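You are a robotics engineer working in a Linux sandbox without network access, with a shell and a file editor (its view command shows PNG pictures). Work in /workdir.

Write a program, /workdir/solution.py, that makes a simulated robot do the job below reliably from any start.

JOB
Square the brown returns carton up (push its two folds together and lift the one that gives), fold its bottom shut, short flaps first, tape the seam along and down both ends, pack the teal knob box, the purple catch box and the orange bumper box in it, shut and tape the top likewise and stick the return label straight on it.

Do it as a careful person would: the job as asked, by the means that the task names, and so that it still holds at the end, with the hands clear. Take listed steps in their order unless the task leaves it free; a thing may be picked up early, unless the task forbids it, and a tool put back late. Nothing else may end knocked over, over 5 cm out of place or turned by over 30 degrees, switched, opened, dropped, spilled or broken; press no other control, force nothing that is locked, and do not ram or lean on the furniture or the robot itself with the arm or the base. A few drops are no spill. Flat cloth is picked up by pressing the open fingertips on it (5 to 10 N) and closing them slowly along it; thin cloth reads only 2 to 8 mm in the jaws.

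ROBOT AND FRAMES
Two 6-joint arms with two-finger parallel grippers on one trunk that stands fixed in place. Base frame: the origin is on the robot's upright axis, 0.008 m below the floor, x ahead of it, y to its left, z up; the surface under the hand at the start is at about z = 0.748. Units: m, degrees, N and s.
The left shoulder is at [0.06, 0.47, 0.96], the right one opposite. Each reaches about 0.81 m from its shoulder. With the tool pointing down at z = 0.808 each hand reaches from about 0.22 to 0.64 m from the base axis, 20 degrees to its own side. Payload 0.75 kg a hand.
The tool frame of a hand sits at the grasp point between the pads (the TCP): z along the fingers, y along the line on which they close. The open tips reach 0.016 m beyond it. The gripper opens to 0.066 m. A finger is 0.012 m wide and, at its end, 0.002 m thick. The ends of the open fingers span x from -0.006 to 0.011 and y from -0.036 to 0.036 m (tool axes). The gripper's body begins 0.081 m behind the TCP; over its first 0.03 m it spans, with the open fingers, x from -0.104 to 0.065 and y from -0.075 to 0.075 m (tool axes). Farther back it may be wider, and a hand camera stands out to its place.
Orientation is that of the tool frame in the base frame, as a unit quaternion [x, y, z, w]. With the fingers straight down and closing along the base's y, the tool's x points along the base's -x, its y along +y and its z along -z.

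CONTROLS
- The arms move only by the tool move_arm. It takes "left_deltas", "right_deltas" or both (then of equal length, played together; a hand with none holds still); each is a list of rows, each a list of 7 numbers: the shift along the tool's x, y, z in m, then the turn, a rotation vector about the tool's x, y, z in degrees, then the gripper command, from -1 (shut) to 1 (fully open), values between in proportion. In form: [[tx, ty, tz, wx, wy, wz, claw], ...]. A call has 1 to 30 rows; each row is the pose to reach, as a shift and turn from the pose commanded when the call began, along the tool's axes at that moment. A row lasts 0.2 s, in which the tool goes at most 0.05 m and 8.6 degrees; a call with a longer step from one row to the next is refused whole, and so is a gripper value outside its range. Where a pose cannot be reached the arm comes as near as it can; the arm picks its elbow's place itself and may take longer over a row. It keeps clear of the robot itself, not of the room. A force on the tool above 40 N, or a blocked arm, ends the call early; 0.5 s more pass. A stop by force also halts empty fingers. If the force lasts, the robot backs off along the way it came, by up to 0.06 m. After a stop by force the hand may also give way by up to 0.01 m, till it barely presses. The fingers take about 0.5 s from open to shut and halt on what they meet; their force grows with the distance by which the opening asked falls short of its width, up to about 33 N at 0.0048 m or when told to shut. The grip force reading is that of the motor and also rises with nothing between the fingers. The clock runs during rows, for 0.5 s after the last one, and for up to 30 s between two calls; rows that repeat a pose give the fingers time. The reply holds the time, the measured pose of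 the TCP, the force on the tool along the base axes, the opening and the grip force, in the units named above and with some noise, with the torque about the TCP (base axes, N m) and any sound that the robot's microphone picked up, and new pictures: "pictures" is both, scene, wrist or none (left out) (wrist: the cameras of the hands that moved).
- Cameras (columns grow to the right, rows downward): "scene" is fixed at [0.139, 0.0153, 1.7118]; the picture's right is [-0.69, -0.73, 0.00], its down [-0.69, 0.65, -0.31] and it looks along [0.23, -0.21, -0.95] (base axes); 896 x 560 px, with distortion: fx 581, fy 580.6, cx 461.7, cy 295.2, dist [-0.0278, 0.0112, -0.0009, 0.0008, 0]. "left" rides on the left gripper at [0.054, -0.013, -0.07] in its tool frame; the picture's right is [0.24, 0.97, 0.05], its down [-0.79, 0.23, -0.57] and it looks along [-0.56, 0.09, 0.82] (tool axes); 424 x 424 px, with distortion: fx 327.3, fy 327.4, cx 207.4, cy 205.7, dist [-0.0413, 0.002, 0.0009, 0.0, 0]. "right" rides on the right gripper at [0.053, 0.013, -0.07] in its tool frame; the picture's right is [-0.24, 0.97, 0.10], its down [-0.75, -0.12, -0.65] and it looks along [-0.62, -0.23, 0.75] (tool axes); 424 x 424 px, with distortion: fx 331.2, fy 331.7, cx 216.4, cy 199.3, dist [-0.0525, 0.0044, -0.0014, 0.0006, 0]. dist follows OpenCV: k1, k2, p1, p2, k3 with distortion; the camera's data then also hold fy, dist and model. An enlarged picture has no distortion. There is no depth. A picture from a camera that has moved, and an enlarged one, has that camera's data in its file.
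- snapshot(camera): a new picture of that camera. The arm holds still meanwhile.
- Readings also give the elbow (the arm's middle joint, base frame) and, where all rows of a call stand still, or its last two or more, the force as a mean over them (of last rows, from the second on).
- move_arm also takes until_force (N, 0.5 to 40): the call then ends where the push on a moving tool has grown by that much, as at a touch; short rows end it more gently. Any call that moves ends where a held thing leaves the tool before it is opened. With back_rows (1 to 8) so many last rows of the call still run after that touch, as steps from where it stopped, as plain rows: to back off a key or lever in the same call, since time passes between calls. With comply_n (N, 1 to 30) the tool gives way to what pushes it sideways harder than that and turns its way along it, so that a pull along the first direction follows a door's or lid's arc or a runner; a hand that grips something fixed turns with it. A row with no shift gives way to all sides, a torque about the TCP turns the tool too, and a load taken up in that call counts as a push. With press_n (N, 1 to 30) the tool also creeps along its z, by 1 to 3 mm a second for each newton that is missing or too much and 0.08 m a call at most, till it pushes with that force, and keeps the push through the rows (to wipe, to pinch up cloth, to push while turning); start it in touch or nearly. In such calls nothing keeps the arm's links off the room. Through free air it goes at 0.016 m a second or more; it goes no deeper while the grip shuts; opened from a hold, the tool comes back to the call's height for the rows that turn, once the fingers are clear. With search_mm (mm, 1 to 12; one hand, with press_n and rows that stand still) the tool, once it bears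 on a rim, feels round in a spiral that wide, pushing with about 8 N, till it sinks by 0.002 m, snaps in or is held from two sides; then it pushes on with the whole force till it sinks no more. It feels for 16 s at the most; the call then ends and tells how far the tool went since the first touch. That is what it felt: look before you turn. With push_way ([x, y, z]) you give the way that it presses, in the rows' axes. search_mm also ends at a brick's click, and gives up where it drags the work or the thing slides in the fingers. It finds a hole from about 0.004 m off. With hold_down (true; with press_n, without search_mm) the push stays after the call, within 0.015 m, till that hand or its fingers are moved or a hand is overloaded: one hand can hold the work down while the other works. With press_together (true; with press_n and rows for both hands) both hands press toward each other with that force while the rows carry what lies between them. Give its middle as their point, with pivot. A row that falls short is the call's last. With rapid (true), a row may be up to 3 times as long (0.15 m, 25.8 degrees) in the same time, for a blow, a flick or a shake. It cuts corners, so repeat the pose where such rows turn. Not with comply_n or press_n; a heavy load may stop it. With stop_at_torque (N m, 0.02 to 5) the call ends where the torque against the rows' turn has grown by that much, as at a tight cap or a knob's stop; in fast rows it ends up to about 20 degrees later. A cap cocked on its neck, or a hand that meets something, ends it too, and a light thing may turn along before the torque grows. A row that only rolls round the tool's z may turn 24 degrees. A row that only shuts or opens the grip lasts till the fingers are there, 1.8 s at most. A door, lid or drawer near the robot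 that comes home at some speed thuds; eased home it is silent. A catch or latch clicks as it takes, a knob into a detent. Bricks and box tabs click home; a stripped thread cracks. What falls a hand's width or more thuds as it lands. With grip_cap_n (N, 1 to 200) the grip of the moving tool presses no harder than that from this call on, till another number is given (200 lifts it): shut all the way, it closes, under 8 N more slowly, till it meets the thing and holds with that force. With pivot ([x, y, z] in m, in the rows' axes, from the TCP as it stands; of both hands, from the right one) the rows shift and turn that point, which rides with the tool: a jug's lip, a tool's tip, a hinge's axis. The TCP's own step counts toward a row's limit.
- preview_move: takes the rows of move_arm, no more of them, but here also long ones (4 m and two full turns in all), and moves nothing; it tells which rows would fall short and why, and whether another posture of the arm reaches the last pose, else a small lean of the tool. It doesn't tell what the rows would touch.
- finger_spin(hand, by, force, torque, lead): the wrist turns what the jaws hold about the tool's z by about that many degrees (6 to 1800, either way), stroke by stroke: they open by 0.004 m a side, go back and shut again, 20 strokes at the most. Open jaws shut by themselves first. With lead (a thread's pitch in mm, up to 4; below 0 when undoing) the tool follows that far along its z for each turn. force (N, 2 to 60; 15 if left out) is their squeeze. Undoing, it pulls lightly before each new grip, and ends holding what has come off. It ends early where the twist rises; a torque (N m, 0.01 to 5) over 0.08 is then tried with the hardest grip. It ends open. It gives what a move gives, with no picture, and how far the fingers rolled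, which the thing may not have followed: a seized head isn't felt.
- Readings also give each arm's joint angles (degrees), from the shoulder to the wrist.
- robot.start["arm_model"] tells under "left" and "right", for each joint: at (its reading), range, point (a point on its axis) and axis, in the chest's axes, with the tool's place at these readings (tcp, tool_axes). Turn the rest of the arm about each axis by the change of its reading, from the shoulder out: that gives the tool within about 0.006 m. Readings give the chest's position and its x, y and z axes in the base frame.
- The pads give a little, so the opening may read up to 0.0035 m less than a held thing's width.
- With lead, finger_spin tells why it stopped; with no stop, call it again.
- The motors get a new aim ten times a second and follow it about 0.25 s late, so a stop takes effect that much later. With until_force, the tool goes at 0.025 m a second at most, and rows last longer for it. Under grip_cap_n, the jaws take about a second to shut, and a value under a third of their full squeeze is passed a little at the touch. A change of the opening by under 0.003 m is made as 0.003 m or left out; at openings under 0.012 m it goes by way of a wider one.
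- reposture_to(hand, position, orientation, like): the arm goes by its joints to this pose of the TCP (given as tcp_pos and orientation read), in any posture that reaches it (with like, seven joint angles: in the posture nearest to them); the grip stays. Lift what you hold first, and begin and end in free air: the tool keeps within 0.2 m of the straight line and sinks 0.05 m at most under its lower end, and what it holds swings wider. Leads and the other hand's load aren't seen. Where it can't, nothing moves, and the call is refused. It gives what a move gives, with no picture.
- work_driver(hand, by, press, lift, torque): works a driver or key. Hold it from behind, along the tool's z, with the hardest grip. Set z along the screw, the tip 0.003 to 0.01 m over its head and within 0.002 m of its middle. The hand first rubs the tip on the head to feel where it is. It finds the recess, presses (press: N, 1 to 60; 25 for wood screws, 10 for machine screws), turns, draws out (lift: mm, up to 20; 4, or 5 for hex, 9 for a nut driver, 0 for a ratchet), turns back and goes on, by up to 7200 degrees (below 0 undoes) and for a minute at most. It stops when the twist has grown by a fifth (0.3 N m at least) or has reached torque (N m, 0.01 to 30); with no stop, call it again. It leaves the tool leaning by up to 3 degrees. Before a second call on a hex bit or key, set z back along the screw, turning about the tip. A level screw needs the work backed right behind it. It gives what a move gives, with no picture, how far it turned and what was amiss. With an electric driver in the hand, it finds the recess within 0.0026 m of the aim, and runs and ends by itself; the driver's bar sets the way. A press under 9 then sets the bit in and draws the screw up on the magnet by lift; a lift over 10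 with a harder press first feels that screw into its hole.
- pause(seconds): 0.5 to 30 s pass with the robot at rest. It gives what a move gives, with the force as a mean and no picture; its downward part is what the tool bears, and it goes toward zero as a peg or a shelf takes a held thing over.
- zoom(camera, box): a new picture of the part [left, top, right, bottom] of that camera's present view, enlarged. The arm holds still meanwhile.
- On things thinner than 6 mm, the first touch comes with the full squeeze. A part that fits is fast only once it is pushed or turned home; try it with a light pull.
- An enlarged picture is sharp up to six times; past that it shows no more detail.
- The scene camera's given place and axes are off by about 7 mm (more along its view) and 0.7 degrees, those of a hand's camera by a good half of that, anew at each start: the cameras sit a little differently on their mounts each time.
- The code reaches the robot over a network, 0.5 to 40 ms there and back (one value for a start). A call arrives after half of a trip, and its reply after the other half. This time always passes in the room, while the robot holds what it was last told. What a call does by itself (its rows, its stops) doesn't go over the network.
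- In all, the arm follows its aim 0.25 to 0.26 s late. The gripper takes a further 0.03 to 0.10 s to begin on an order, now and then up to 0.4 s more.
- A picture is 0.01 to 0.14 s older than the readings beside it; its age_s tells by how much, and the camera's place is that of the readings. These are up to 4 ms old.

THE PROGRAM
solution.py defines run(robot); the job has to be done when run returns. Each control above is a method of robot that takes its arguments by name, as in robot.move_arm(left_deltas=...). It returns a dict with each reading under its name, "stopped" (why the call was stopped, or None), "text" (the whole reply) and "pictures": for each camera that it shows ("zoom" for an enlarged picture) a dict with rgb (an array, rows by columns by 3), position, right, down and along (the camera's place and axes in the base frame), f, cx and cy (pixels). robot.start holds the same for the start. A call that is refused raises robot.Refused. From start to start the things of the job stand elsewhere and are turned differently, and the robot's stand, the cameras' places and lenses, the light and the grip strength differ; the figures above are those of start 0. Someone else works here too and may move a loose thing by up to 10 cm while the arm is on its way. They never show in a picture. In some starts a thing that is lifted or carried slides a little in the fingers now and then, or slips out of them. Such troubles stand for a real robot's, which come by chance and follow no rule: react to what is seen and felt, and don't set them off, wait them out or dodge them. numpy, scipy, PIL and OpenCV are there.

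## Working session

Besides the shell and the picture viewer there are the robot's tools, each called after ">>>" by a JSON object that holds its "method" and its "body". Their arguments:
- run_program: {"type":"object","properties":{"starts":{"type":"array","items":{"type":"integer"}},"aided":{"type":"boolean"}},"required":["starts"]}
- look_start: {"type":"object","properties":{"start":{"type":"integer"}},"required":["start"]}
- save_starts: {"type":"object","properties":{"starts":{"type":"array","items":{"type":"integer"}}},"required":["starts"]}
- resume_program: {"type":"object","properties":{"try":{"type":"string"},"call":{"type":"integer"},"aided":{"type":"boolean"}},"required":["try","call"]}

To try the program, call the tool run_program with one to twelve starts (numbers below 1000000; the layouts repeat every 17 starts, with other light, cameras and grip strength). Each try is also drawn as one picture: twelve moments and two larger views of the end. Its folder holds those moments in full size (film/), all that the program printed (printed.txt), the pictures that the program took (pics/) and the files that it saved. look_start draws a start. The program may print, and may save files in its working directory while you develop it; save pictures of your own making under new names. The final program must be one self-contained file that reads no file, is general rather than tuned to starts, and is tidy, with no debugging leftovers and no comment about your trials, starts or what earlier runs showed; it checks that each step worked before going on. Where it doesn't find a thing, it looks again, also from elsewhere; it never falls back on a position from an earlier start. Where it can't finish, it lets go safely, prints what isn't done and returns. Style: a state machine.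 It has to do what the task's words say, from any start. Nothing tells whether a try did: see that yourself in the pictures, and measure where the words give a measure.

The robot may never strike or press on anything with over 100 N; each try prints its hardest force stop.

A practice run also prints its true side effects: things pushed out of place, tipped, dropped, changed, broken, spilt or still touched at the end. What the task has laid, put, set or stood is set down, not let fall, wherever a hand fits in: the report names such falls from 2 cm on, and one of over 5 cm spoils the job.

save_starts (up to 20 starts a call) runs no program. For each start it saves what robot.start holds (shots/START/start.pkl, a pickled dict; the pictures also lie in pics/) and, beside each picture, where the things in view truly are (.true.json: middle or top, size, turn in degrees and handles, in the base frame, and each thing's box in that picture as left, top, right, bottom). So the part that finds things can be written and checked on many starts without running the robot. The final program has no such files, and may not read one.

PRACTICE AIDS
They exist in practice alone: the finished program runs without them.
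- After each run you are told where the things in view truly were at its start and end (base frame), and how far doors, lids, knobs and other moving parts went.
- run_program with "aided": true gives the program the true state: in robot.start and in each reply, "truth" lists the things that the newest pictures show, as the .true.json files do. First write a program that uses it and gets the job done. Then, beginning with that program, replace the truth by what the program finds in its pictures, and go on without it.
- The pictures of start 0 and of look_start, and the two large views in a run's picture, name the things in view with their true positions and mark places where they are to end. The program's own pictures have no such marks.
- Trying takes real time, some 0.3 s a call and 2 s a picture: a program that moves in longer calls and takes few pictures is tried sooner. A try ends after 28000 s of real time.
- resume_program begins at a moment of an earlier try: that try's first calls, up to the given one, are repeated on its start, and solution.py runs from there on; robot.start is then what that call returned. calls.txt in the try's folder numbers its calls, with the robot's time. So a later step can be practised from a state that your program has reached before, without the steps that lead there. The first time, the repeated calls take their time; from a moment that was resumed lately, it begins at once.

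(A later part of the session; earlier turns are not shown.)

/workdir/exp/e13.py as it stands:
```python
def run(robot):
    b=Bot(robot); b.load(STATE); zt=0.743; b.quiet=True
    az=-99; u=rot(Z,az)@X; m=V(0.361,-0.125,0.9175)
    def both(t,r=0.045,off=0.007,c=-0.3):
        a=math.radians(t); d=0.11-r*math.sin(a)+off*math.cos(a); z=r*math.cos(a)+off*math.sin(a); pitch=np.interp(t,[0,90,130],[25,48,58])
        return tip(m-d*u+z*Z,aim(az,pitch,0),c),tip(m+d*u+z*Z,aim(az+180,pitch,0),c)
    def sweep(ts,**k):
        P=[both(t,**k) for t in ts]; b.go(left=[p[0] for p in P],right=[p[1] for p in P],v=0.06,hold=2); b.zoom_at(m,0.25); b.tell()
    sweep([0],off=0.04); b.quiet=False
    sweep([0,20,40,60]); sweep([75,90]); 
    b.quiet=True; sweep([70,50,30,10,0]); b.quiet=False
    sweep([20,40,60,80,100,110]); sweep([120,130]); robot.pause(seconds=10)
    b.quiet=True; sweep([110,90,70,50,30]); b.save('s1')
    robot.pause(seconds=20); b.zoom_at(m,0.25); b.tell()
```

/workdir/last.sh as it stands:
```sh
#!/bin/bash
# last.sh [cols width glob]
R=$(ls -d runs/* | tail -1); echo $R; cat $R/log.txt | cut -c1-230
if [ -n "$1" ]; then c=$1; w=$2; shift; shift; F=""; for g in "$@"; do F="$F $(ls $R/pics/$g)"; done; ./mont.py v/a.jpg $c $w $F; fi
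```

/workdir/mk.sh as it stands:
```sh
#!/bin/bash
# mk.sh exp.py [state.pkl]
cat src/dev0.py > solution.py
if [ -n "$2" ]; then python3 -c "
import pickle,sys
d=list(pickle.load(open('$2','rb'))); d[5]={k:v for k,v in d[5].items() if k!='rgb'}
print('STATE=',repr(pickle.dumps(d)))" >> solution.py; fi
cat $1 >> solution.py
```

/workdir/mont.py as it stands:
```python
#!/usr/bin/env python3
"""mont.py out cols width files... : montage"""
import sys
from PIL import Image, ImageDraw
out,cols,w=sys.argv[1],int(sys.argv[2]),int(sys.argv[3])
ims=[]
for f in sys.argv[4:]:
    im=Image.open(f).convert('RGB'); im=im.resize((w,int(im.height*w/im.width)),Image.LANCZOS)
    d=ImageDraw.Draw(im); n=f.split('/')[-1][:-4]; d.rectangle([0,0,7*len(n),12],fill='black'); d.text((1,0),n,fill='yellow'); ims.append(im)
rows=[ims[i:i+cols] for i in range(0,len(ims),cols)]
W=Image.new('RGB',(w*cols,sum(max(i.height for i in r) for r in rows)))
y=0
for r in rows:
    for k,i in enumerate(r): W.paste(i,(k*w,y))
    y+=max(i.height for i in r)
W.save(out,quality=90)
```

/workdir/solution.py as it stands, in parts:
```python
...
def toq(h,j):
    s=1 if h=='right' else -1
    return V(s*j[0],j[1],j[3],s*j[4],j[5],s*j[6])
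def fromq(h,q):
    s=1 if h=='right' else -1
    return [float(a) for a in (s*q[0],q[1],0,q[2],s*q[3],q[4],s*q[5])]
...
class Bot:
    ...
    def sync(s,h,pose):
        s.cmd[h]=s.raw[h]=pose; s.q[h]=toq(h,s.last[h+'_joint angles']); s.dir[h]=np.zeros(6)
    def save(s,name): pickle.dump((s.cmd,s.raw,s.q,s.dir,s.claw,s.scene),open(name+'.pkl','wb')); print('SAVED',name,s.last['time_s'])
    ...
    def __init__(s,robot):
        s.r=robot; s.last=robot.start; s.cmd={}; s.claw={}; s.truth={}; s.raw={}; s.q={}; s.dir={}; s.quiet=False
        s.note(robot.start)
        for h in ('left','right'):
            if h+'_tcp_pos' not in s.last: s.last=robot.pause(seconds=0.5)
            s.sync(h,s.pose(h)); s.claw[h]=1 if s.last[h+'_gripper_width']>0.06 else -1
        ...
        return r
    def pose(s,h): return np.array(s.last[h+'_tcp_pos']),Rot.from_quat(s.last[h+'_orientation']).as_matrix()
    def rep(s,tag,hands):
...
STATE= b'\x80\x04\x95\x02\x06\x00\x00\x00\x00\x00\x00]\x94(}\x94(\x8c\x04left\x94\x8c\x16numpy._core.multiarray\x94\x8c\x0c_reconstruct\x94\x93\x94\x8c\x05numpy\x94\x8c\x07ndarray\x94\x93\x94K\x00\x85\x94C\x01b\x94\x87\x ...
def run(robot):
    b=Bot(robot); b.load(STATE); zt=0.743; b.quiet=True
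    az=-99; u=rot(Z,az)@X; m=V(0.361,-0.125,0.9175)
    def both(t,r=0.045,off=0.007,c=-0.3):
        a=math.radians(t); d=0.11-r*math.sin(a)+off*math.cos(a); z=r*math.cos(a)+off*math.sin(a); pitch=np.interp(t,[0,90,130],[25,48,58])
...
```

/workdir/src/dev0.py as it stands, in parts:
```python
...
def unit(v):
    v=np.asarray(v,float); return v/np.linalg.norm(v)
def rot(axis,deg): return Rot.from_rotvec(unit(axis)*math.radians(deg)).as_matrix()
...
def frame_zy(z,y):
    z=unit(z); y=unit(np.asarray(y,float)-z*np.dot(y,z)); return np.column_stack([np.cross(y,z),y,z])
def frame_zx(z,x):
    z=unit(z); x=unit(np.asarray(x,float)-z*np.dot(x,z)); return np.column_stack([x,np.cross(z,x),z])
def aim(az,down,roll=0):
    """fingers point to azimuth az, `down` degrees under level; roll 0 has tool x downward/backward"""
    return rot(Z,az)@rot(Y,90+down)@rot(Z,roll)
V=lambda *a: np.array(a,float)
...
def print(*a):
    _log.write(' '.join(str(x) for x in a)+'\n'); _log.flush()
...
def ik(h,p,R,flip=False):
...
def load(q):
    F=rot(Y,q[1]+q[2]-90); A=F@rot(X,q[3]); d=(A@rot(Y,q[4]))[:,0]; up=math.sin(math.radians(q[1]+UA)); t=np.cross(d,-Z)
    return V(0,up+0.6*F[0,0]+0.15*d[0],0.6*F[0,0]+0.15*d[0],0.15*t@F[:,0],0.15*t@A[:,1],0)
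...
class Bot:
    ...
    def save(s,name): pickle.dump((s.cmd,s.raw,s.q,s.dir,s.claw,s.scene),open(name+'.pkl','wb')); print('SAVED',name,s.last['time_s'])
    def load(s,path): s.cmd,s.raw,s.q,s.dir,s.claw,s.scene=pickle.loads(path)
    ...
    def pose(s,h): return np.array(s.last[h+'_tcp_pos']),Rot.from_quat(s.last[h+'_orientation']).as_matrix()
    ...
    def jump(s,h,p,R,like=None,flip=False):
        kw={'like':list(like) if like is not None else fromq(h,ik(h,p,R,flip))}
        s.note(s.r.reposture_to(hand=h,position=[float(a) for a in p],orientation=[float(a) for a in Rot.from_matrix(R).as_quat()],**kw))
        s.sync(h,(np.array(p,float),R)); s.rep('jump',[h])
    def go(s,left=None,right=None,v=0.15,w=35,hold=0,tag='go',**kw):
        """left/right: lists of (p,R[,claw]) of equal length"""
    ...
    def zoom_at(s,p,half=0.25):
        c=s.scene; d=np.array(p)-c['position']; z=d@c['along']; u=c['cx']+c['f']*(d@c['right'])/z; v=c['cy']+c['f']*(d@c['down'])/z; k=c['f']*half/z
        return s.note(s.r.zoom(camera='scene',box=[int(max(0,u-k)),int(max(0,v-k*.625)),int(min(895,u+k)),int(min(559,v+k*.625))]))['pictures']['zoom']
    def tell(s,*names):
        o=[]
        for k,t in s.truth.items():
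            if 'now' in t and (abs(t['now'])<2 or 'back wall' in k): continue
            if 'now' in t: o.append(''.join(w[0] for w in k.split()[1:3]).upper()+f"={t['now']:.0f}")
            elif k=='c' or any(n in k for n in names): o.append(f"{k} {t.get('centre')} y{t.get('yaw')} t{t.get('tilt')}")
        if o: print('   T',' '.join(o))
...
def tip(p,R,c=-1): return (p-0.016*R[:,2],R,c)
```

```bash
cd /workdir; ./last.sh 4 380 '*_zoom.png'; tail -4 runs/$(ls runs | tail -1)/calls.txt
```

```text
runs/025_start2
   T c [0.285, -0.114, 0.87] y-99.0 t90 LW=90 RW=90
168.1 go l p[ 0.395 -0.027  0.96 ] e[21 12  4] r2.4 F[-6 14  2] w24
168.1 go r p[ 0.353 -0.217  0.958] e[ 6 -6  2] r1.3 F[-6 -7  4] w24
   T c [0.286, -0.112, 0.87] y-99.0 t90 RB=52 LB=42 LW=90 RW=90
169.5 go l p[ 0.392 -0.041  0.944] e[19 10  8] r2.0 F[-6 12  5] w24
169.5 go r p[ 0.354 -0.204  0.939] e[ 5 -4  2] r1.2 F[-6 -7  4] w24
   T c [0.286, -0.112, 0.87] y-99.0 t90 RB=88 LB=82 RW=90 LW=90
   T c [0.275, -0.115, 0.87] y-96.0 t90 RB=44 LB=41 LW=87 RW=87
175.4 go l p[ 0.373 -0.053  0.929] e[ 1 -2  7] r1.2 F[-8 10  4] w24
175.4 go r p[ 0.357 -0.201  0.93 ] e[ 8 -1  8] r2.0 F[-4 -6  9] w24
   T c [0.28, -0.115, 0.87] y-97.0 t90 RB=101 LB=108 LW=88 RW=88 BT=2
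176.8 go l p[ 0.378 -0.049  0.916] e[ 4 -2  9] r1.2 F[-4  5  5] w24
176.8 go r p[ 0.364 -0.205  0.925] e[16 -2 18] r3.8 F[-6 -9 18] w24
   T c [0.284, -0.115, 0.87] y-97.0 t90 LB=129 RB=109 LW=88 RW=88 BB=-4 BT=5
   T c [0.281, -0.114, 0.87] y-97.0 t90 RB=65 LB=78 LW=88 RW=88 BT=2
SAVED s1 190.2
   T c [0.281, -0.114, 0.87] y-97.0 t90 RB=65 LB=78 LW=88 RW=88 BT=2
89 190.2 s move_arm
90 190.2 s zoom
91 210.8 s pause
92 210.8 s zoom
```

View /workdir/v/a.jpg

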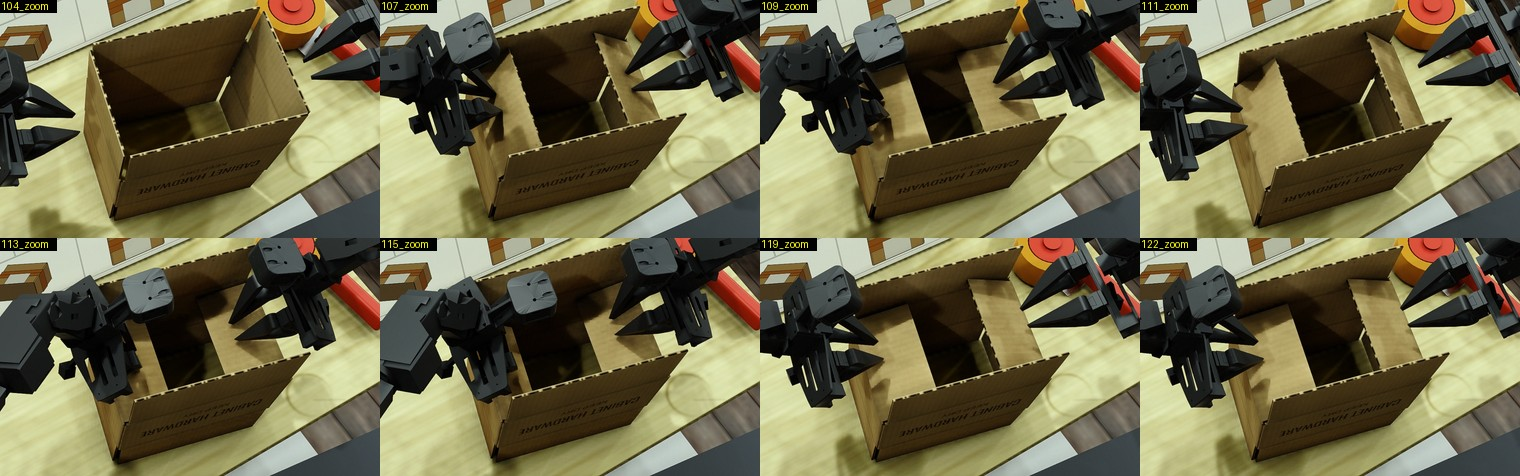

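```bash
cd /workdir
cat > exp/e14.py <<'E'
def run(robot):
    b=Bot(robot); b.load(STATE); zt=0.743; b.quiet=True
    az=-97; u=rot(Z,az)@X; n=rot(Z,az+90)@X; m=V(0.357,-0.1265,0.921)
    def both(t,r=0.05,off=0.007):
        a=math.radians(t); d=0.075-r*math.sin(a)+off*math.cos(a); z=r*math.cos(a)+off*math.sin(a)
        return tip(m-d*n+z*Z,aim(az+48,22,0),-1),tip(m+(d+0.004)*n+(z-0.003)*Z,aim(az+90,90,0),-0.3)
    def sweep(ts,**k):
        P=[both(t,**k) for t in ts]; b.go(left=[p[0] for p in P],right=[p[1] for p in P],v=0.06,hold=2); b.zoom_at(m,0.25); b.tell()
    L,R=both(0,off=0.025)
    b.go(left=(b.cmd['left'][0]-0.06*u,None),right=(b.cmd['right'][0]+0.05*u+0.07*Z,None))
    b.jump('left',L[0]-0.15*u-0.02*n,L[1],flip=True); b.jump('right',R[0]+0.06*Z+0.03*u,R[1])
    sweep([0],off=0.025); b.quiet=False
    sweep([0,20,40,60]); sweep([75,90,97]); robot.pause(seconds=30)
    b.quiet=True; sweep([70,50,30,20]); b.save('s1')
E
./mk.sh exp/e14.py runs/025_start2/s1.pkl; cd src; python3 - <<'E'
from dev0 import *
import builtins
az=-97; u=rot(Z,az)@X; n=rot(Z,az+90)@X; m=V(0.357,-0.1265,0.921)
def both(t,r=0.05,off=0.007):
        a=math.radians(t); d=0.075-r*math.sin(a)+off*math.cos(a); z=r*math.cos(a)+off*math.sin(a)
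        return tip(m-d*n+z*Z,aim(az+48,22,0),-1),tip(m+(d+0.004)*n+(z-0.003)*Z,aim(az+90,90,0),-0.3)
for t in (0,45,97):
    L,R=both(t); builtins.print(ik('left',*L[:2]),ik('right',*R[:2]))
L,R=both(0,off=0.025);builtins.print(ik('left',L[0]-0.15*u-0.02*n,L[1]),ik('right',R[0]+0.06*Z+0.03*u,R[1]))
E
```

```text
[ -79.033   25.973   94.428  100.154   28.128 -113.699] [41.055 31.38  58.889  0.    89.731 48.055]
[ -74.564   29.014   91.287  103.84    24.334 -115.29 ] [44.358 25.841 69.906  0.    84.253 51.358]
[ -72.275   34.349   90.501  116.074   24.072 -127.342] [46.267 24.731 79.355  0.    75.913 53.267]
[ -77.029    2.206  131.078  123.504   31.501 -139.104] [ 37.203  30.346  49.112   0.    100.542  44.203]
```

>>> {"method": "resume_program", "body": {"try": "runs/025_start2", "call": 89, "aided": true}}

```text
start 2: the program ran to its end; ended at 238 s after 12 calls; force stops 1, the hardest at 40 N; side effects: w carton back bottom is still touched; w carton front bottom is still touched; picture: runs/026_start2/film.png
truly, at the start (base frame, m): brown returns carton middle [0.443, 0.002, 0.745], turned -88.0 degrees; teal knob box middle [0.247, 0.131, 0.761], turned -127.0 degrees; brown returns carton inside top [0.398, 0.0, 0.822], turned -88.0 degrees; purple catch box middle [0.381, 0.179, 0.76], turned -142.0 degrees; orange bumper box middle [0.232, 0.265, 0.758], turned 21.0 degrees; return label middle [0.503, 0.23, 0.818], turned -66.0 degrees; door panel middle [0.395, 0.372, 0.758], turned 7.0 degrees; brown returns carton back bottom flap middle [0.359, -0.151, 0.754], turned to 0.0 degrees (shut 90.0, open 0.0); label feeder middle [0.527, 0.24, 0.781], turned -66.0 degrees; press-in hinge middle [0.521, 0.408, 0.779], turned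 -41.0 degrees; brown returns carton front bottom flap middle [0.354, -0.001, 0.745], turned to 0.0 degrees (shut 90.0, open 0.0); brown returns carton back wall middle [0.448, -0.148, 0.754], turned to 178.0 degrees (shut 90.0, open 0.0); brown returns carton left bottom flap middle [0.357, 0.034, 0.752], turned to 0.0 degrees (shut 90.0, open 0.0); door panel middle [0.252, 0.357, 0.758], turned 10.0 degrees; plain stile middle [0.342, 0.469, 0.753], turned -172.0 degrees; brown returns carton left wall middle [0.441, 0.037, 0.752], turned to 2.0 degrees (shut 90.0, open 0.0)
truly, at the end (base frame, m): brown returns carton middle [0.28, -0.122, 0.876], turned -100.0 degrees; teal knob box middle [0.247, 0.131, 0.761], turned -127.0 degrees; brown returns carton inside top [0.352, -0.132, 0.926], turned -100.0 degrees; purple catch box middle [0.344, 0.28, 0.76], turned -180.0 degrees; orange bumper box middle [0.232, 0.265, 0.758], turned 21.0 degrees; return label middle [0.503, 0.23, 0.818], turned -66.0 degrees; brown returns carton back bottom flap middle [0.421, -0.14, 0.975], turned to 7.1 degrees (shut 90.0, open 0.0); brown returns carton front bottom flap middle [0.278, -0.116, 0.965], turned to 5.4 degrees (shut 90.0, open 0.0); brown returns carton back wall middle [0.431, -0.147, 0.888], turned to 89.7 degrees (shut 90.0, open 0.0); brown returns carton right bottom flap middle [0.338, -0.206, 0.949], turned to 65.3 degrees (shut 90.0, open 0.0); brown returns carton left bottom flap middle [0.365, -0.057, 0.932], turned to 77.7 degrees (shut 90.0, open 0.0); brown returns carton right wall middle [0.336, -0.245, 0.889], turned to 90.3 degrees (shut 90.0, open 0.0); brown returns carton left wall middle [0.375, -0.025, 0.875], turned to 90.3 degrees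 (shut 90.0, open 0.0); brown returns carton back top flap middle [0.435, -0.154, 0.799], turned to 1.4 degrees (shut 90.0, open 0.0); brown returns carton front top flap middle [0.285, -0.129, 0.788], turned to 0.4 degrees (shut 90.0, open 0.0); brown returns carton left top flap middle [0.38, -0.032, 0.79], turned to -0.0 degrees (shut 90.0, open 0.0)
truly, parts that move: brown returns carton back bottom flap turns from 90 (shut) to 0 (open) degrees: 0 at the start, -3.5 to 8.7 on the way, 7.1 at the end; brown returns carton front bottom flap turns from 90 (shut) to 0 (open) degrees: 0 at the start, 0 to 5.4 on the way, 5.4 at the end; brown returns carton back wall turns from 90 (shut) to 0 (open) degrees: 178 at the start, 89.1 to 178 on the way, 89.7 at the end; brown returns carton left bottom flap turns from 90 (shut) to 0 (open) degrees: 0 at the start, 0 to 129.6 on the way, 77.7 at the end; brown returns carton left wall turns from 90 (shut) to 0 (open) degrees: 2 at the start, 2 to 90.8 on the way, 90.3 at the end; brown returns carton right wall turns from 90 (shut) to 0 (open) degrees: 90.3 at the start, 87.2 to 90.9 on the way, 90.3 at the end; brown returns carton right bottom flap turns from 90 (shut) to 0 (open) degrees: 0 at the start, 0 to 109.8 on the way, 65.3 at the end; brown returns carton left top flap turns from 90 (shut) to 0 (open) degrees: -0 at the start, -0 to -0 on the way, -0 at the end
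```

```bash
cd /workdir; ./last.sh 4 380 '*_zoom.png'; tail -9 runs/$(ls runs | tail -1)/calls.txt
```

```text
runs/026_start2
   T c [0.281, -0.114, 0.87] y-97.0 t90 RB=65 LB=78 RW=88 LW=88 FT=2 BT=2
202.4 go l p[ 0.259 -0.132  0.962] e[-53 -21   4] r5.8 F[-15  12   5] w0
202.4 go r p[ 0.423 -0.151  0.984] e[ 27 -20  19] r4.0 F[21  7 13] w23
   T c [0.266, -0.13, 0.87] y-100.0 t90 FB=4 BB=9 RB=66 LB=78 RW=91 LW=91 FT=3
204.3 go l p[ 0.259 -0.141  0.962] e[-64 -29  34] r8.7 F[ 0 -1  0] w0
204.3 go r p[ 0.429 -0.16   0.97 ] e[ 44 -30  35] r6.3 F[-1 -2 -1] w24
   !! {'stopped': 'stopped in row 7 (left hand): the force on the tool passed its limit at 40 N (the readings are from after the stop); the commanded pose is now the measured one', 'stopped in row 7 (left hand)': 'the force on the
   T c [0.265, -0.139, 0.87] y-98.0 t90 FB=4 BB=8 RB=65 LB=78 RW=91 LW=91
   T c [0.28, -0.122, 0.876] y-100.0 t86 BB=7 FB=5 RB=65 LB=78 RW=90 LW=90
SAVED s1 238.0
93 199.8 s move_arm
94 199.9 s zoom
95 202.4 s move_arm
96 202.4 s zoom
97 204.3 s move_arm
98 204.3 s zoom
99 234.8 s pause
100 238.0 s move_arm
101 238.0 s zoom
```

View /workdir/v/a.jpg

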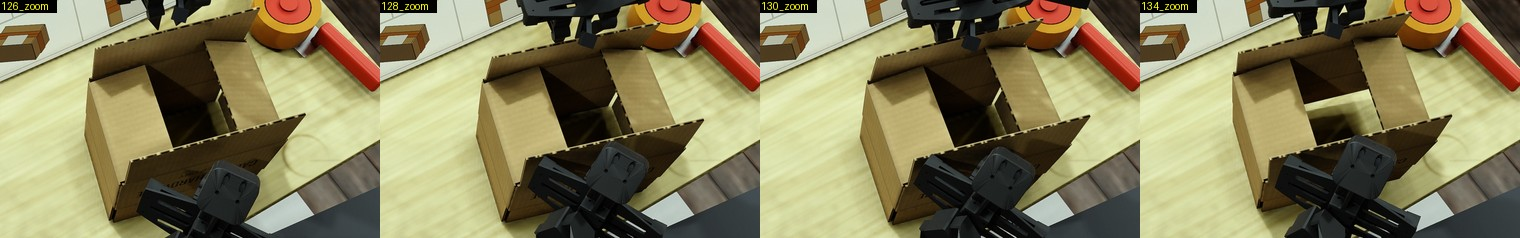

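```bash
cd /workdir
cat > exp/e15.py <<'E'
def run(robot):
    b=Bot(robot); b.load(STATE); zt=0.743; b.quiet=True
    az=-97; u=rot(Z,az)@X; n=rot(Z,az+90)@X; m=V(0.357,-0.1265,0.9175)
    b.go(left=(b.cmd['left'][0]-0.1*u+0.05*Z,None),right=(b.cmd['right'][0]+0.03*u+0.07*Z,None))
    p=V(0.36,0.12,1.2); ray=unit(p-b.scene['position']); S=[]
    for R,c in ((frame_zx(np.cross(ray,-X),ray),-1),(frame_zx(np.cross(ray,-X),ray),1),(frame_zy(np.cross(ray,-X),ray),1)):
        b.jump('left',p+0.07*R[:,2],R); b.go(left=(None,None,c),hold=2); S.append((b.pose('left'),b.zoom_at(p,0.2)))
    pickle.dump(S,open('hand.pkl','wb'))
    b.jump('left',V(0.33,0.25,1.05),aim(-60,30))
    def P(t,s,r=0.04,off=0.006):
        a=math.radians(t); d=0.11-r*math.sin(a)+off*math.cos(a); z=r*math.cos(a)+off*math.sin(a)
        return tip(m+s*d*u+z*Z,aim(az+180,90-12*s,90),-1)
    for s,waits in ((1,(0,0,0,0)),(-1,(0,30,30))):
        b.go(right=[(b.cmd['right'][0]+0.04*Z,None),P(50,s,off=0.03)])
        for w in waits:
            r=b.go(right=[P(t,s) for t in (60,90,110,130,150)],v=0.06,hold=2,pictures='wrist'); b.tell(); print(r['right_force'],w)
            if w: robot.pause(seconds=w)
            b.go(right=[P(t,s) for t in (130,110,90,60)],v=0.08,hold=1); b.zoom_at(m,0.25); b.tell()
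    b.save('s1')
E
./mk.sh exp/e15.py runs/025_start2/s1.pkl
```

```text
(no output)
```

>>> {"method": "resume_program", "body": {"try": "runs/025_start2", "call": 89, "aided": true}}

```text
start 2: the program crashed; ended at 192 s after 1 calls; force stops 0; side effects: none; picture: runs/027_start2/film.png
truly, at the start (base frame, m): brown returns carton middle [0.443, 0.002, 0.745], turned -88.0 degrees; teal knob box middle [0.247, 0.131, 0.761], turned -127.0 degrees; brown returns carton inside top [0.398, 0.0, 0.822], turned -88.0 degrees; purple catch box middle [0.381, 0.179, 0.76], turned -142.0 degrees; orange bumper box middle [0.232, 0.265, 0.758], turned 21.0 degrees; return label middle [0.503, 0.23, 0.818], turned -66.0 degrees; door panel middle [0.395, 0.372, 0.758], turned 7.0 degrees; brown returns carton back bottom flap middle [0.359, -0.151, 0.754], turned to 0.0 degrees (shut 90.0, open 0.0); label feeder middle [0.527, 0.24, 0.781], turned -66.0 degrees; press-in hinge middle [0.521, 0.408, 0.779], turned -41.0 degrees; brown returns carton front bottom flap middle [0.354, -0.001, 0.745], turned to 0.0 degrees (shut 90.0, open 0.0); brown returns carton back wall middle [0.448, -0.148, 0.754], turned to 178.0 degrees (shut 90.0, open 0.0); brown returns carton left bottom flap middle [0.357, 0.034, 0.752], turned to 0.0 degrees (shut 90.0, open 0.0); door panel middle [0.252, 0.357, 0.758], turned 10.0 degrees; plain stile middle [0.342, 0.469, 0.753], turned -172.0 degrees; brown returns carton left wall middle [0.441, 0.037, 0.752], turned to 2.0 degrees (shut 90.0, open 0.0)
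truly, at the end (base frame, m): brown returns carton middle [0.281, -0.114, 0.87], turned -97.0 degrees; teal knob box middle [0.247, 0.131, 0.761], turned -127.0 degrees; brown returns carton inside top [0.357, -0.124, 0.914], turned -97.0 degrees; purple catch box middle [0.344, 0.28, 0.76], turned -180.0 degrees; orange bumper box middle [0.232, 0.265, 0.758], turned 21.0 degrees; return label middle [0.503, 0.23, 0.818], turned -66.0 degrees; brown returns carton right bottom flap middle [0.348, -0.203, 0.932], turned to 65.3 degrees (shut 90.0, open 0.0); brown returns carton left bottom flap middle [0.365, -0.052, 0.925], turned to 77.9 degrees (shut 90.0, open 0.0); brown returns carton right wall middle [0.343, -0.237, 0.87], turned to 87.8 degrees (shut 90.0, open 0.0); brown returns carton back bottom flap middle [0.432, -0.139, 0.959], turned to 1.2 degrees (shut 90.0, open 0.0); brown returns carton left wall middle [0.371, -0.016, 0.87], turned to 87.8 degrees (shut 90.0, open 0.0); brown returns carton front bottom flap middle [0.281, -0.114, 0.959], turned to 0.5 degrees (shut 90.0, open 0.0); brown returns carton back wall middle [0.432, -0.139, 0.87], turned to 92.2 degrees (shut 90.0, open 0.0); brown returns carton left top flap middle [0.371, -0.016, 0.785], turned to -0.0 degrees (shut 90.0, open 0.0); brown returns carton right top flap middle [0.342, -0.237, 0.785], turned to 0.0 degrees (shut 90.0, open 0.0); brown returns carton back top flap middle [0.431, -0.139, 0.781], turned to 2.1 degrees (shut 90.0, open 0.0)
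truly, parts that move: brown returns carton back bottom flap turns from 90 (shut) to 0 (open) degrees: 0 at the start, 0 to 1.2 on the way, 1.2 at the end; brown returns carton front bottom flap turns from 90 (shut) to 0 (open) degrees: 0 at the start, 0 to 0.5 on the way, 0.5 at the end; brown returns carton back wall turns from 90 (shut) to 0 (open) degrees: 178 at the start, 92.2 to 178 on the way, 92.2 at the end; brown returns carton left bottom flap turns from 90 (shut) to 0 (open) degrees: 0 at the start, 0 to 77.9 on the way, 77.9 at the end; brown returns carton left wall turns from 90 (shut) to 0 (open) degrees: 2 at the start, 2 to 87.8 on the way, 87.8 at the end; brown returns carton right bottom flap turns from 90 (shut) to 0 (open) degrees: 65.3 at the start, 65.3 to 65.3 on the way, 65.3 at the end; brown returns carton right wall turns from 90 (shut) to 0 (open) degrees: 87.8 at the start, 87.8 to 87.8 on the way, 87.8 at the end; brown returns carton left top flap turns from 90 (shut) to 0 (open) degrees: -0 at the start, -0 to -0 on the way, -0 at the end
Traceback (most recent call last):
  File "solution.py", line 143, in run
    b.jump('left',p+0.07*R[:,2],R); b.go(left=(None,None,c),hold=2); S.append((b.pose('left'),b.zoom_at(p,0.2)))
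    ~~~~~~^^^^^^^^^^^^^^^^^^^^^^^^
  File "solution.py", line 79, in jump
    kw={'like':list(like) if like is not None else fromq(h,ik(h,p,R,flip))}
                                                   ~~~~~^^^^^^^^^^^^^^^^^^
  File "solution.py", line 30, in fromq
    return [float(a) for a in (s*q[0],q[1],0,q[2],s*q[3],q[4],s*q[5])]
                                 ~^^^
TypeError: 'NoneType' object is not subscriptable
```

```bash
cd /workdir; ./last.sh; R=runs/$(ls runs | tail -1); tail -2 $R/calls.txt; python3 - <<E
import pickle,numpy as np,cv2
T=[]
for i,((p,R),c) in enumerate(pickle.load(open('$R/hand.pkl','rb'))):
    k=2000; zs=-0.22+np.arange(500)/k; ts=-0.12+np.arange(440)/k; a=R[:,1] if i<2 else R[:,0]
    P=p+zs[None,:,None]*R[:,2]+ts[:,None,None]*a-c['position']; z=P@c['along']
    im=cv2.remap(np.array(c['rgb'],np.uint8)[...,::-1].copy(),(c['cx']+c['f']*(P@c['right'])/z).astype('f4'),(c['cy']+c['f']*(P@c['down'])/z).astype('f4'),1)
    im=(255*(im/255.)**0.6).astype('u1')
    for v in np.arange(-0.2,0.03,0.02): x=int((v+0.22)*k); cv2.line(im,(x,0),(x,440),(255,255,0) if abs(v)>1e-6 else (0,0,255),1); cv2.putText(im,'%d'%round(v*1000),(x-14,10),0,0.35,(255,0,0))
    for v in np.arange(-0.1,0.1,0.02): y=int((v+0.12)*k); cv2.line(im,(0,y),(500,y),(255,255,0) if abs(v)>1e-6 else (0,0,255),1); cv2.putText(im,'%d'%round(v*1000),(0,y),0,0.35,(255,0,0))
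    T.append(im)
cv2.imwrite('v/a.jpg',np.hstack(T))
E
```

```text
runs/027_start2
89 190.2 s move_arm
90 191.5 s move_armTraceback (most recent call last):
  File "<stdin>", line 3, in <module>
FileNotFoundError: [Errno 2] No such file or directory: 'runs/027_start2/hand.pkl'
```

View /workdir/v/a.jpg

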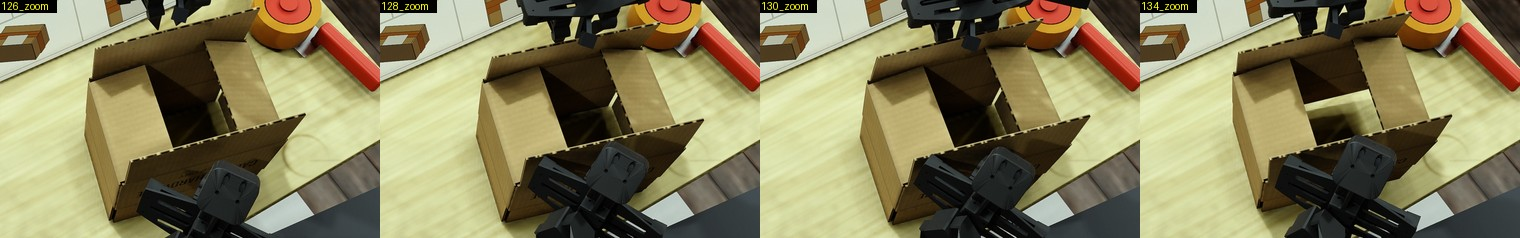

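```bash
cd /workdir; cat > dry.py <<'E'
#!/usr/bin/env python3
import runpy,pickle,numpy as np,os,sys
from scipy.spatial.transform import Rotation as Rot
st=pickle.load(open('/workdir/shots/2/start.pkl','rb')); os.makedirs('/tmp/dry',exist_ok=True); os.chdir('/tmp/dry')
G=runpy.run_path('/workdir/solution.py'); ik,fromq,toq=G['ik'],G['fromq'],G['toq']
class R:
    Refused=RuntimeError
    def __init__(s):
        s.P={h:(np.array(st[h+'_tcp_pos']),Rot.from_quat(st[h+'_orientation']).as_matrix()) for h in('left','right')}; s.q={h:toq(h,st[h+'_joint angles']) for h in s.P}; s.t=0; s.n=0
        if 'STATE' in G: d=pickle.loads(G['STATE']); s.P=dict(d[1]); s.q=dict(d[2])
        s.start=s.rep()
    def rep(s):
        r=dict(st); r['pictures']=dict(st['pictures'],zoom=st['pictures']['scene']); r['stopped']=None; r['time_s']=s.t; s.n+=1
        for h in s.P: r[h+'_tcp_pos']=s.P[h][0]; r[h+'_orientation']=Rot.from_matrix(s.P[h][1]).as_quat(); r[h+'_joint angles']=fromq(h,s.q[h])
        return r
    def move_arm(s,left_deltas=None,right_deltas=None,**k):
        for h,D in(('left',left_deltas),('right',right_deltas)):
            if D is None: continue
            p,M=s.P[h]; w=None
            for d in D:
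                s.P[h]=(p+M@d[:3],M@Rot.from_rotvec(d[3:6],degrees=True).as_matrix()); q=ik(h,*s.P[h],s.q[h][4]<0)
                if abs(q-s.q[h]).max()>22 or q[2]<45 or abs(q[4])<10: w=(q,abs(q-s.q[h]).max())
                s.q[h]=q
            if w: print('WARN call',s.n,h,w[0].round(),round(w[1]))
        s.t+=0.5+0.2*len(left_deltas or right_deltas); return s.rep()
    def reposture_to(s,hand,position,orientation,like=None):
        s.P[hand]=(np.array(position),Rot.from_quat(orientation).as_matrix()); q=toq(hand,like)
        if abs(q-s.q[hand]).max()>120 or (q<G['LO']).any() or (q>G['HI']).any(): print('JUMP',s.n,hand,s.q[hand].round(),q.round())
        s.q[hand]=q; s.t+=2; return s.rep()
    def pause(s,seconds): s.t+=seconds; return s.rep()
    def zoom(s,**k): return s.rep()
    snapshot=zoom
r=R(); G['run'](r); print('dry ok',round(r.t),'s')
E
chmod +x dry.py; sed -i 's/np.cross(ray,-X)/np.cross(ray,X)/g' exp/e15.py; ./mk.sh exp/e15.py runs/025_start2/s1.pkl; ./dry.py 2>&1 | tail
```

```text
  File "/workdir/solution.py", line 150, in run
    b.go(right=[(b.cmd['right'][0]+0.04*Z,None),P(50,s,off=0.03)])
    ~~~~^^^^^^^^^^^^^^^^^^^^^^^^^^^^^^^^^^^^^^^^^^^^^^^^^^^^^^^^^^
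  File "/workdir/solution.py", line 101, in go
    p0,R0=s.raw[h]; part=[(*s.comp(h,p,R),c) for p,R,c in rows[h][a:a+30]]; s.raw[h]=part[-1][:2]
                            ~~~~~~^^^^^^^
  File "/workdir/solution.py", line 52, in comp
    if q is None: raise RuntimeError(f'UNREACH {h} {p}')
                  ^^^^^^^^^^^^^^^^^^^^^^^^^^^^^^^^^^^^^^
RuntimeError: UNREACH right [ 0.369 -0.025  0.982]
```

```bash
cd /workdir; python3 - <<'E'
s=open('exp/e15.py').read()
s=s[:s.index("    def P(")]+'''    def P(t,s,off=0.006):
        r=0.04 if s>0 else 0.033
        a=math.radians(t); d=0.11-r*math.sin(a)+off*math.cos(a); z=r*math.cos(a)+off*math.sin(a)
        return tip(m+s*d*u+z*Z,aim(az+180,78,90) if s>0 else aim(az,np.interp(t,[90,140],[45,58]),0),-1)
    b.go(right=[(b.cmd['right'][0]+0.04*Z,None),P(50,1,off=0.03)],left=P(60,-1,off=0.03))
    for h,s,waits in (('right',1,(0,0,0,0)),('left',-1,(30,30))):
        for w in waits:
            r=b.go(**{h:[P(t,s) for t in (60,90,110,130,150)]},v=0.06,hold=2); b.zoom_at(m,0.25); b.tell(); print(r[h+'_force'],w)
            if w: robot.pause(seconds=w)
            b.go(**{h:[P(t,s) for t in (130,110,90,60)]},v=0.08,hold=1); b.zoom_at(m,0.25); b.tell()
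    b.save('s1')
'''
open('exp/e15.py','w').write(s)
E
cat > /tmp/hand.py <<'E'
import pickle,numpy as np,cv2,sys
T=[]
for i,((p,R),c) in enumerate(pickle.load(open(sys.argv[1]+'/hand.pkl','rb'))):
    k=2000; zs=-0.22+np.arange(500)/k; ts=-0.12+np.arange(440)/k; a=R[:,1] if i<2 else R[:,0]
    P=p+zs[None,:,None]*R[:,2]+ts[:,None,None]*a-c['position']; z=P@c['along']
    im=cv2.remap(np.array(c['rgb'],np.uint8)[...,::-1].copy(),(c['cx']+c['f']*(P@c['right'])/z).astype('f4'),(c['cy']+c['f']*(P@c['down'])/z).astype('f4'),1)
    im=(255*(im/255.)**0.6).astype('u1')
    for v in np.arange(-0.2,0.03,0.02): x=int((v+0.22)*k); cv2.line(im,(x,0),(x,440),(255,255,0) if abs(v)>1e-6 else (0,0,255),1); cv2.putText(im,'%d'%round(v*1000),(x-14,10),0,0.35,(255,0,0))
    for v in np.arange(-0.1,0.1,0.02): y=int((v+0.12)*k); cv2.line(im,(0,y),(500,y),(255,255,0) if abs(v)>1e-6 else (0,0,255),1); cv2.putText(im,'%d'%round(v*1000),(0,y),0,0.35,(255,0,0))
    T.append(im)
cv2.imwrite('v/a.jpg',np.hstack(T))
E
./mk.sh exp/e15.py runs/025_start2/s1.pkl; ./dry.py 2>&1 | tail -4
```

```text
dry ok 104 s
```

>>> {"method": "resume_program", "body": {"try": "runs/025_start2", "call": 89, "aided": true}}

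```text
start 2: the program ran to its end; ended at 293 s after 38 calls; force stops 0; side effects: none; picture: runs/028_start2/film.png
truly, at the start (base frame, m): brown returns carton middle [0.443, 0.002, 0.745], turned -88.0 degrees; teal knob box middle [0.247, 0.131, 0.761], turned -127.0 degrees; brown returns carton inside top [0.398, 0.0, 0.822], turned -88.0 degrees; purple catch box middle [0.381, 0.179, 0.76], turned -142.0 degrees; orange bumper box middle [0.232, 0.265, 0.758], turned 21.0 degrees; return label middle [0.503, 0.23, 0.818], turned -66.0 degrees; door panel middle [0.395, 0.372, 0.758], turned 7.0 degrees; brown returns carton back bottom flap middle [0.359, -0.151, 0.754], turned to 0.0 degrees (shut 90.0, open 0.0); label feeder middle [0.527, 0.24, 0.781], turned -66.0 degrees; press-in hinge middle [0.521, 0.408, 0.779], turned -41.0 degrees; brown returns carton front bottom flap middle [0.354, -0.001, 0.745], turned to 0.0 degrees (shut 90.0, open 0.0); brown returns carton back wall middle [0.448, -0.148, 0.754], turned to 178.0 degrees (shut 90.0, open 0.0); brown returns carton left bottom flap middle [0.357, 0.034, 0.752], turned to 0.0 degrees (shut 90.0, open 0.0); door panel middle [0.252, 0.357, 0.758], turned 10.0 degrees; plain stile middle [0.342, 0.469, 0.753], turned -172.0 degrees; brown returns carton left wall middle [0.441, 0.037, 0.752], turned to 2.0 degrees (shut 90.0, open 0.0)
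truly, at the end (base frame, m): brown returns carton middle [0.31, -0.11, 0.87], turned -84.0 degrees; teal knob box middle [0.247, 0.131, 0.761], turned -127.0 degrees; brown returns carton inside top [0.386, -0.102, 0.914], turned -84.0 degrees; purple catch box middle [0.344, 0.28, 0.76], turned -180.0 degrees; orange bumper box middle [0.232, 0.265, 0.758], turned 21.0 degrees; return label middle [0.503, 0.23, 0.818], turned -66.0 degrees; brown returns carton left bottom flap middle [0.38, -0.026, 0.924], turned to 78.2 degrees (shut 90.0, open 0.0); brown returns carton right bottom flap middle [0.393, -0.175, 0.928], turned to 72.5 degrees (shut 90.0, open 0.0); brown returns carton left wall middle [0.375, 0.011, 0.87], turned to 91.5 degrees (shut 90.0, open 0.0); brown returns carton front bottom flap middle [0.31, -0.11, 0.959], turned to 0.2 degrees (shut 90.0, open 0.0); brown returns carton right wall middle [0.398, -0.211, 0.87], turned to 91.5 degrees (shut 90.0, open 0.0); brown returns carton back bottom flap middle [0.463, -0.09, 0.959], turned to -0.7 degrees (shut 90.0, open 0.0); brown returns carton back wall middle [0.462, -0.09, 0.87], turned to 88.5 degrees (shut 90.0, open 0.0); brown returns carton left top flap middle [0.375, 0.011, 0.785], turned to -0.0 degrees (shut 90.0, open 0.0); brown returns carton right top flap middle [0.398, -0.211, 0.785], turned to 0.0 degrees (shut 90.0, open 0.0); brown returns carton front top flap middle [0.31, -0.11, 0.781], turned to -0.5 degrees (shut 90.0, open 0.0)
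truly, parts that move: brown returns carton back bottom flap turns from 90 (shut) to 0 (open) degrees: 0 at the start, -0.7 to 1.2 on the way, -0.7 at the end; brown returns carton front bottom flap turns from 90 (shut) to 0 (open) degrees: 0 at the start, 0 to 0.5 on the way, 0.2 at the end; brown returns carton back wall turns from 90 (shut) to 0 (open) degrees: 178 at the start, 88.5 to 178 on the way, 88.5 at the end; brown returns carton left bottom flap turns from 90 (shut) to 0 (open) degrees: 0 at the start, 0 to 128.3 on the way, 78.2 at the end; brown returns carton left wall turns from 90 (shut) to 0 (open) degrees: 2 at the start, 2 to 91.5 on the way, 91.5 at the end; brown returns carton right bottom flap turns from 90 (shut) to 0 (open) degrees: 65.3 at the start, 65.3 to 130.2 on the way, 72.5 at the end; brown returns carton right wall turns from 90 (shut) to 0 (open) degrees: 87.8 at the start, 87.5 to 91.5 on the way, 91.5 at the end; brown returns carton left top flap turns from 90 (shut) to 0 (open) degrees: -0 at the start, -0 to -0 on the way, -0 at the end
```

```bash
cd /workdir; ./last.sh; R=runs/$(ls runs | tail -1); tail -2 $R/calls.txt; python3 /tmp/hand.py $R
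```

```text
runs/028_start2
   T c [0.278, -0.127, 0.88] y-97.0 t90 RB=130 RW=88 LB=78 LW=88 FT=2
[1.7, 2.8, 5.4] 0
   T c [0.277, -0.13, 0.87] y-97.0 t90 RB=71 LB=78 LW=88 RW=88
   T c [0.276, -0.131, 0.87] y-97.0 t90 RB=126 RW=88 LB=78 LW=88
[2.2, 1.2, 5.6] 0
   T c [0.275, -0.133, 0.87] y-97.0 t90 RB=72 LB=78 RW=88 LW=88
   T c [0.275, -0.133, 0.87] y-97.0 t90 RB=124 RW=88 LB=78 LW=88
[0.9, 2.4, 5.4] 0
   T c [0.275, -0.133, 0.87] y-97.0 t90 RB=79 LB=78 LW=88 RW=88
   T c [0.273, -0.134, 0.87] y-97.0 t90 RB=125 RW=88 LB=78 LW=88
[2.7, 1.8, 4.5] 0
   T c [0.273, -0.134, 0.87] y-97.0 t90 RB=78 LB=78 LW=88 RW=88
   T c [0.306, -0.107, 0.87] y-85.0 t90 LB=128 LW=90 RB=73 RW=90
[-7.8, 8.8, 2.5] 30
   T c [0.308, -0.108, 0.87] y-85.0 t90 LB=78 RB=72 LW=91 RW=91
   T c [0.309, -0.107, 0.87] y-84.0 t90 LB=126 LW=91 RB=72 RW=91
[-8.5, 8.8, 0.4] 30
   T c [0.31, -0.11, 0.87] y-84.0 t90 LB=78 RB=72 LW=92 RW=92
SAVED s1 293.4
126 293.4 s move_arm
127 293.5 s zoom
```

View /workdir/v/a.jpg

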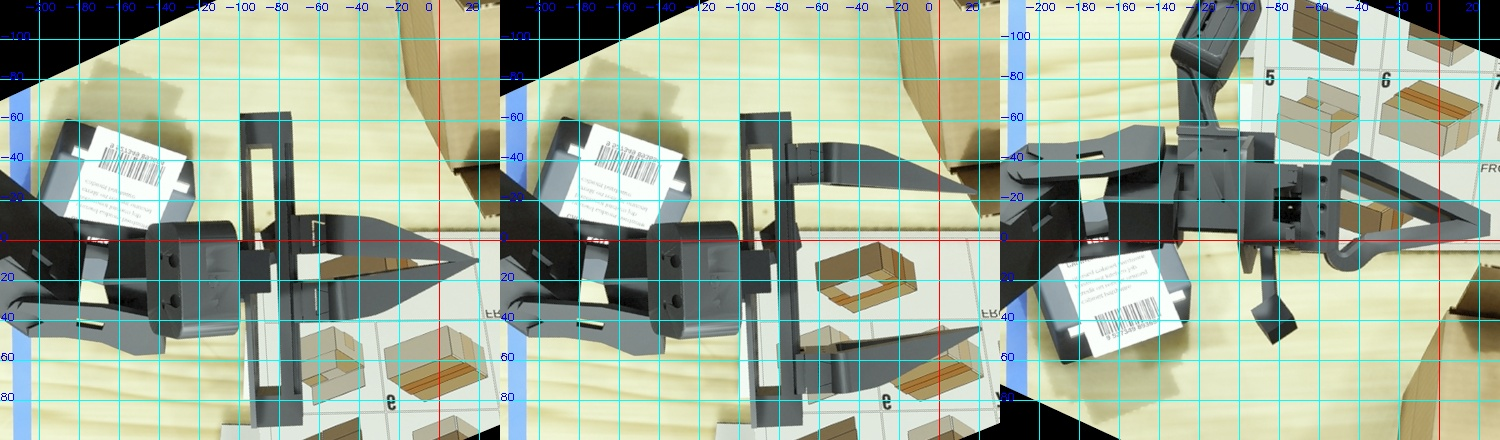

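```bash
cd /workdir
cat > exp/e15.py <<'E'
def run(robot):
    b=Bot(robot); b.load(STATE); zt=0.743; b.quiet=True
    az=-97; u=rot(Z,az)@X; n=rot(Z,az+90)@X; m=V(0.357,-0.1265,0.9175)
    b.go(left=(b.cmd['left'][0]-0.08*u+0.02*Z,None),right=(b.cmd['right'][0]+0.03*u+0.07*Z,None))
    g=m-0.0768*n-0.085*u+0.05*Z; RL=aim(az,20,0)
    def P(t,s,off=0.007,r=0.045):
        a=math.radians(t); d=0.11-r*math.sin(a)+off*math.cos(a); z=r*math.cos(a)+off*math.sin(a)
        return tip(m+s*d*u+z*Z,aim(az+180,88,45),-1)
    b.go(right=[(b.cmd['right'][0]+0.04*Z,None),P(50,1,off=0.03)],left=tip(g-0.06*u,RL,0))
    b.go(left=tip(g,RL,0),hold=1); b.go(left=tip(g,RL,-1),hold=2)
    for top,w in ((145,0),(160,0),(175,0),(175,20)):
        r=b.go(right=[P(t,1) for t in (60,90,110,130,top-10,top)],v=0.06,hold=2); b.zoom_at(m,0.25); b.tell(); print(r['right_force'],w)
        if w: robot.pause(seconds=w)
        b.go(right=[P(t,1) for t in (140,125,110,90,60)],v=0.04,hold=1); b.zoom_at(m,0.25); b.tell()
    b.go(left=tip(g,RL,0),hold=2); b.go(left=tip(g-0.08*u,RL,0),right=(b.cmd['right'][0]+0.08*Z,None))
    b.save('s1'); robot.pause(seconds=20);  b.zoom_at(m,0.25); b.tell()
E
./mk.sh exp/e15.py runs/025_start2/s1.pkl; ./dry.py 2>&1 | tail -4
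```

```text
dry ok 73 s
```

>>> {"method": "resume_program", "body": {"try": "runs/025_start2", "call": 89, "aided": true}}

```text
start 2: the program ran to its end; ended at 266 s after 25 calls; force stops 0; side effects: none; picture: runs/029_start2/film.png
truly, at the start (base frame, m): brown returns carton middle [0.443, 0.002, 0.745], turned -88.0 degrees; teal knob box middle [0.247, 0.131, 0.761], turned -127.0 degrees; brown returns carton inside top [0.398, 0.0, 0.822], turned -88.0 degrees; purple catch box middle [0.381, 0.179, 0.76], turned -142.0 degrees; orange bumper box middle [0.232, 0.265, 0.758], turned 21.0 degrees; return label middle [0.503, 0.23, 0.818], turned -66.0 degrees; door panel middle [0.395, 0.372, 0.758], turned 7.0 degrees; brown returns carton back bottom flap middle [0.359, -0.151, 0.754], turned to 0.0 degrees (shut 90.0, open 0.0); label feeder middle [0.527, 0.24, 0.781], turned -66.0 degrees; press-in hinge middle [0.521, 0.408, 0.779], turned -41.0 degrees; brown returns carton front bottom flap middle [0.354, -0.001, 0.745], turned to 0.0 degrees (shut 90.0, open 0.0); brown returns carton back wall middle [0.448, -0.148, 0.754], turned to 178.0 degrees (shut 90.0, open 0.0); brown returns carton left bottom flap middle [0.357, 0.034, 0.752], turned to 0.0 degrees (shut 90.0, open 0.0); door panel middle [0.252, 0.357, 0.758], turned 10.0 degrees; plain stile middle [0.342, 0.469, 0.753], turned -172.0 degrees; brown returns carton left wall middle [0.441, 0.037, 0.752], turned to 2.0 degrees (shut 90.0, open 0.0)
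truly, at the end (base frame, m): brown returns carton middle [0.273, -0.116, 0.87], turned -99.0 degrees; teal knob box middle [0.247, 0.131, 0.761], turned -127.0 degrees; brown returns carton inside top [0.349, -0.128, 0.914], turned -99.0 degrees; purple catch box middle [0.344, 0.28, 0.76], turned -180.0 degrees; orange bumper box middle [0.232, 0.265, 0.758], turned 21.0 degrees; return label middle [0.503, 0.23, 0.818], turned -66.0 degrees; brown returns carton back bottom flap middle [0.425, -0.146, 0.959], turned to -1.1 degrees (shut 90.0, open 0.0); brown returns carton right bottom flap middle [0.339, -0.204, 0.915], turned to 92.2 degrees (shut 90.0, open 0.0); brown returns carton left bottom flap middle [0.359, -0.057, 0.925], turned to 77.8 degrees (shut 90.0, open 0.0); brown returns carton front bottom flap middle [0.274, -0.116, 0.959], turned to 0.7 degrees (shut 90.0, open 0.0); brown returns carton left wall middle [0.366, -0.02, 0.87], turned to 87.5 degrees (shut 90.0, open 0.0); brown returns carton right wall middle [0.331, -0.241, 0.87], turned to 87.5 degrees (shut 90.0, open 0.0); brown returns carton back wall middle [0.424, -0.146, 0.87], turned to 92.5 degrees (shut 90.0, open 0.0); brown returns carton left top flap middle [0.366, -0.02, 0.785], turned to -0.0 degrees (shut 90.0, open 0.0); brown returns carton front top flap middle [0.274, -0.116, 0.781], turned to 1.6 degrees (shut 90.0, open 0.0); brown returns carton right top flap middle [0.331, -0.241, 0.785], turned to 0.0 degrees (shut 90.0, open 0.0)
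truly, parts that move: brown returns carton back bottom flap turns from 90 (shut) to 0 (open) degrees: 0 at the start, -1.1 to 1.2 on the way, -1.1 at the end; brown returns carton front bottom flap turns from 90 (shut) to 0 (open) degrees: 0 at the start, 0 to 1 on the way, 0.7 at the end; brown returns carton back wall turns from 90 (shut) to 0 (open) degrees: 178 at the start, 92.1 to 178 on the way, 92.5 at the end; brown returns carton left bottom flap turns from 90 (shut) to 0 (open) degrees: 0 at the start, 0 to 77.9 on the way, 77.8 at the end; brown returns carton left wall turns from 90 (shut) to 0 (open) degrees: 2 at the start, 2 to 87.9 on the way, 87.5 at the end; brown returns carton right bottom flap turns from 90 (shut) to 0 (open) degrees: 65.3 at the start, 65.3 to 151.6 on the way, 92.2 at the end; brown returns carton right wall turns from 90 (shut) to 0 (open) degrees: 87.8 at the start, 87.4 to 87.9 on the way, 87.5 at the end; brown returns carton left top flap turns from 90 (shut) to 0 (open) degrees: -0 at the start, -0 to -0 on the way, -0 at the end
```

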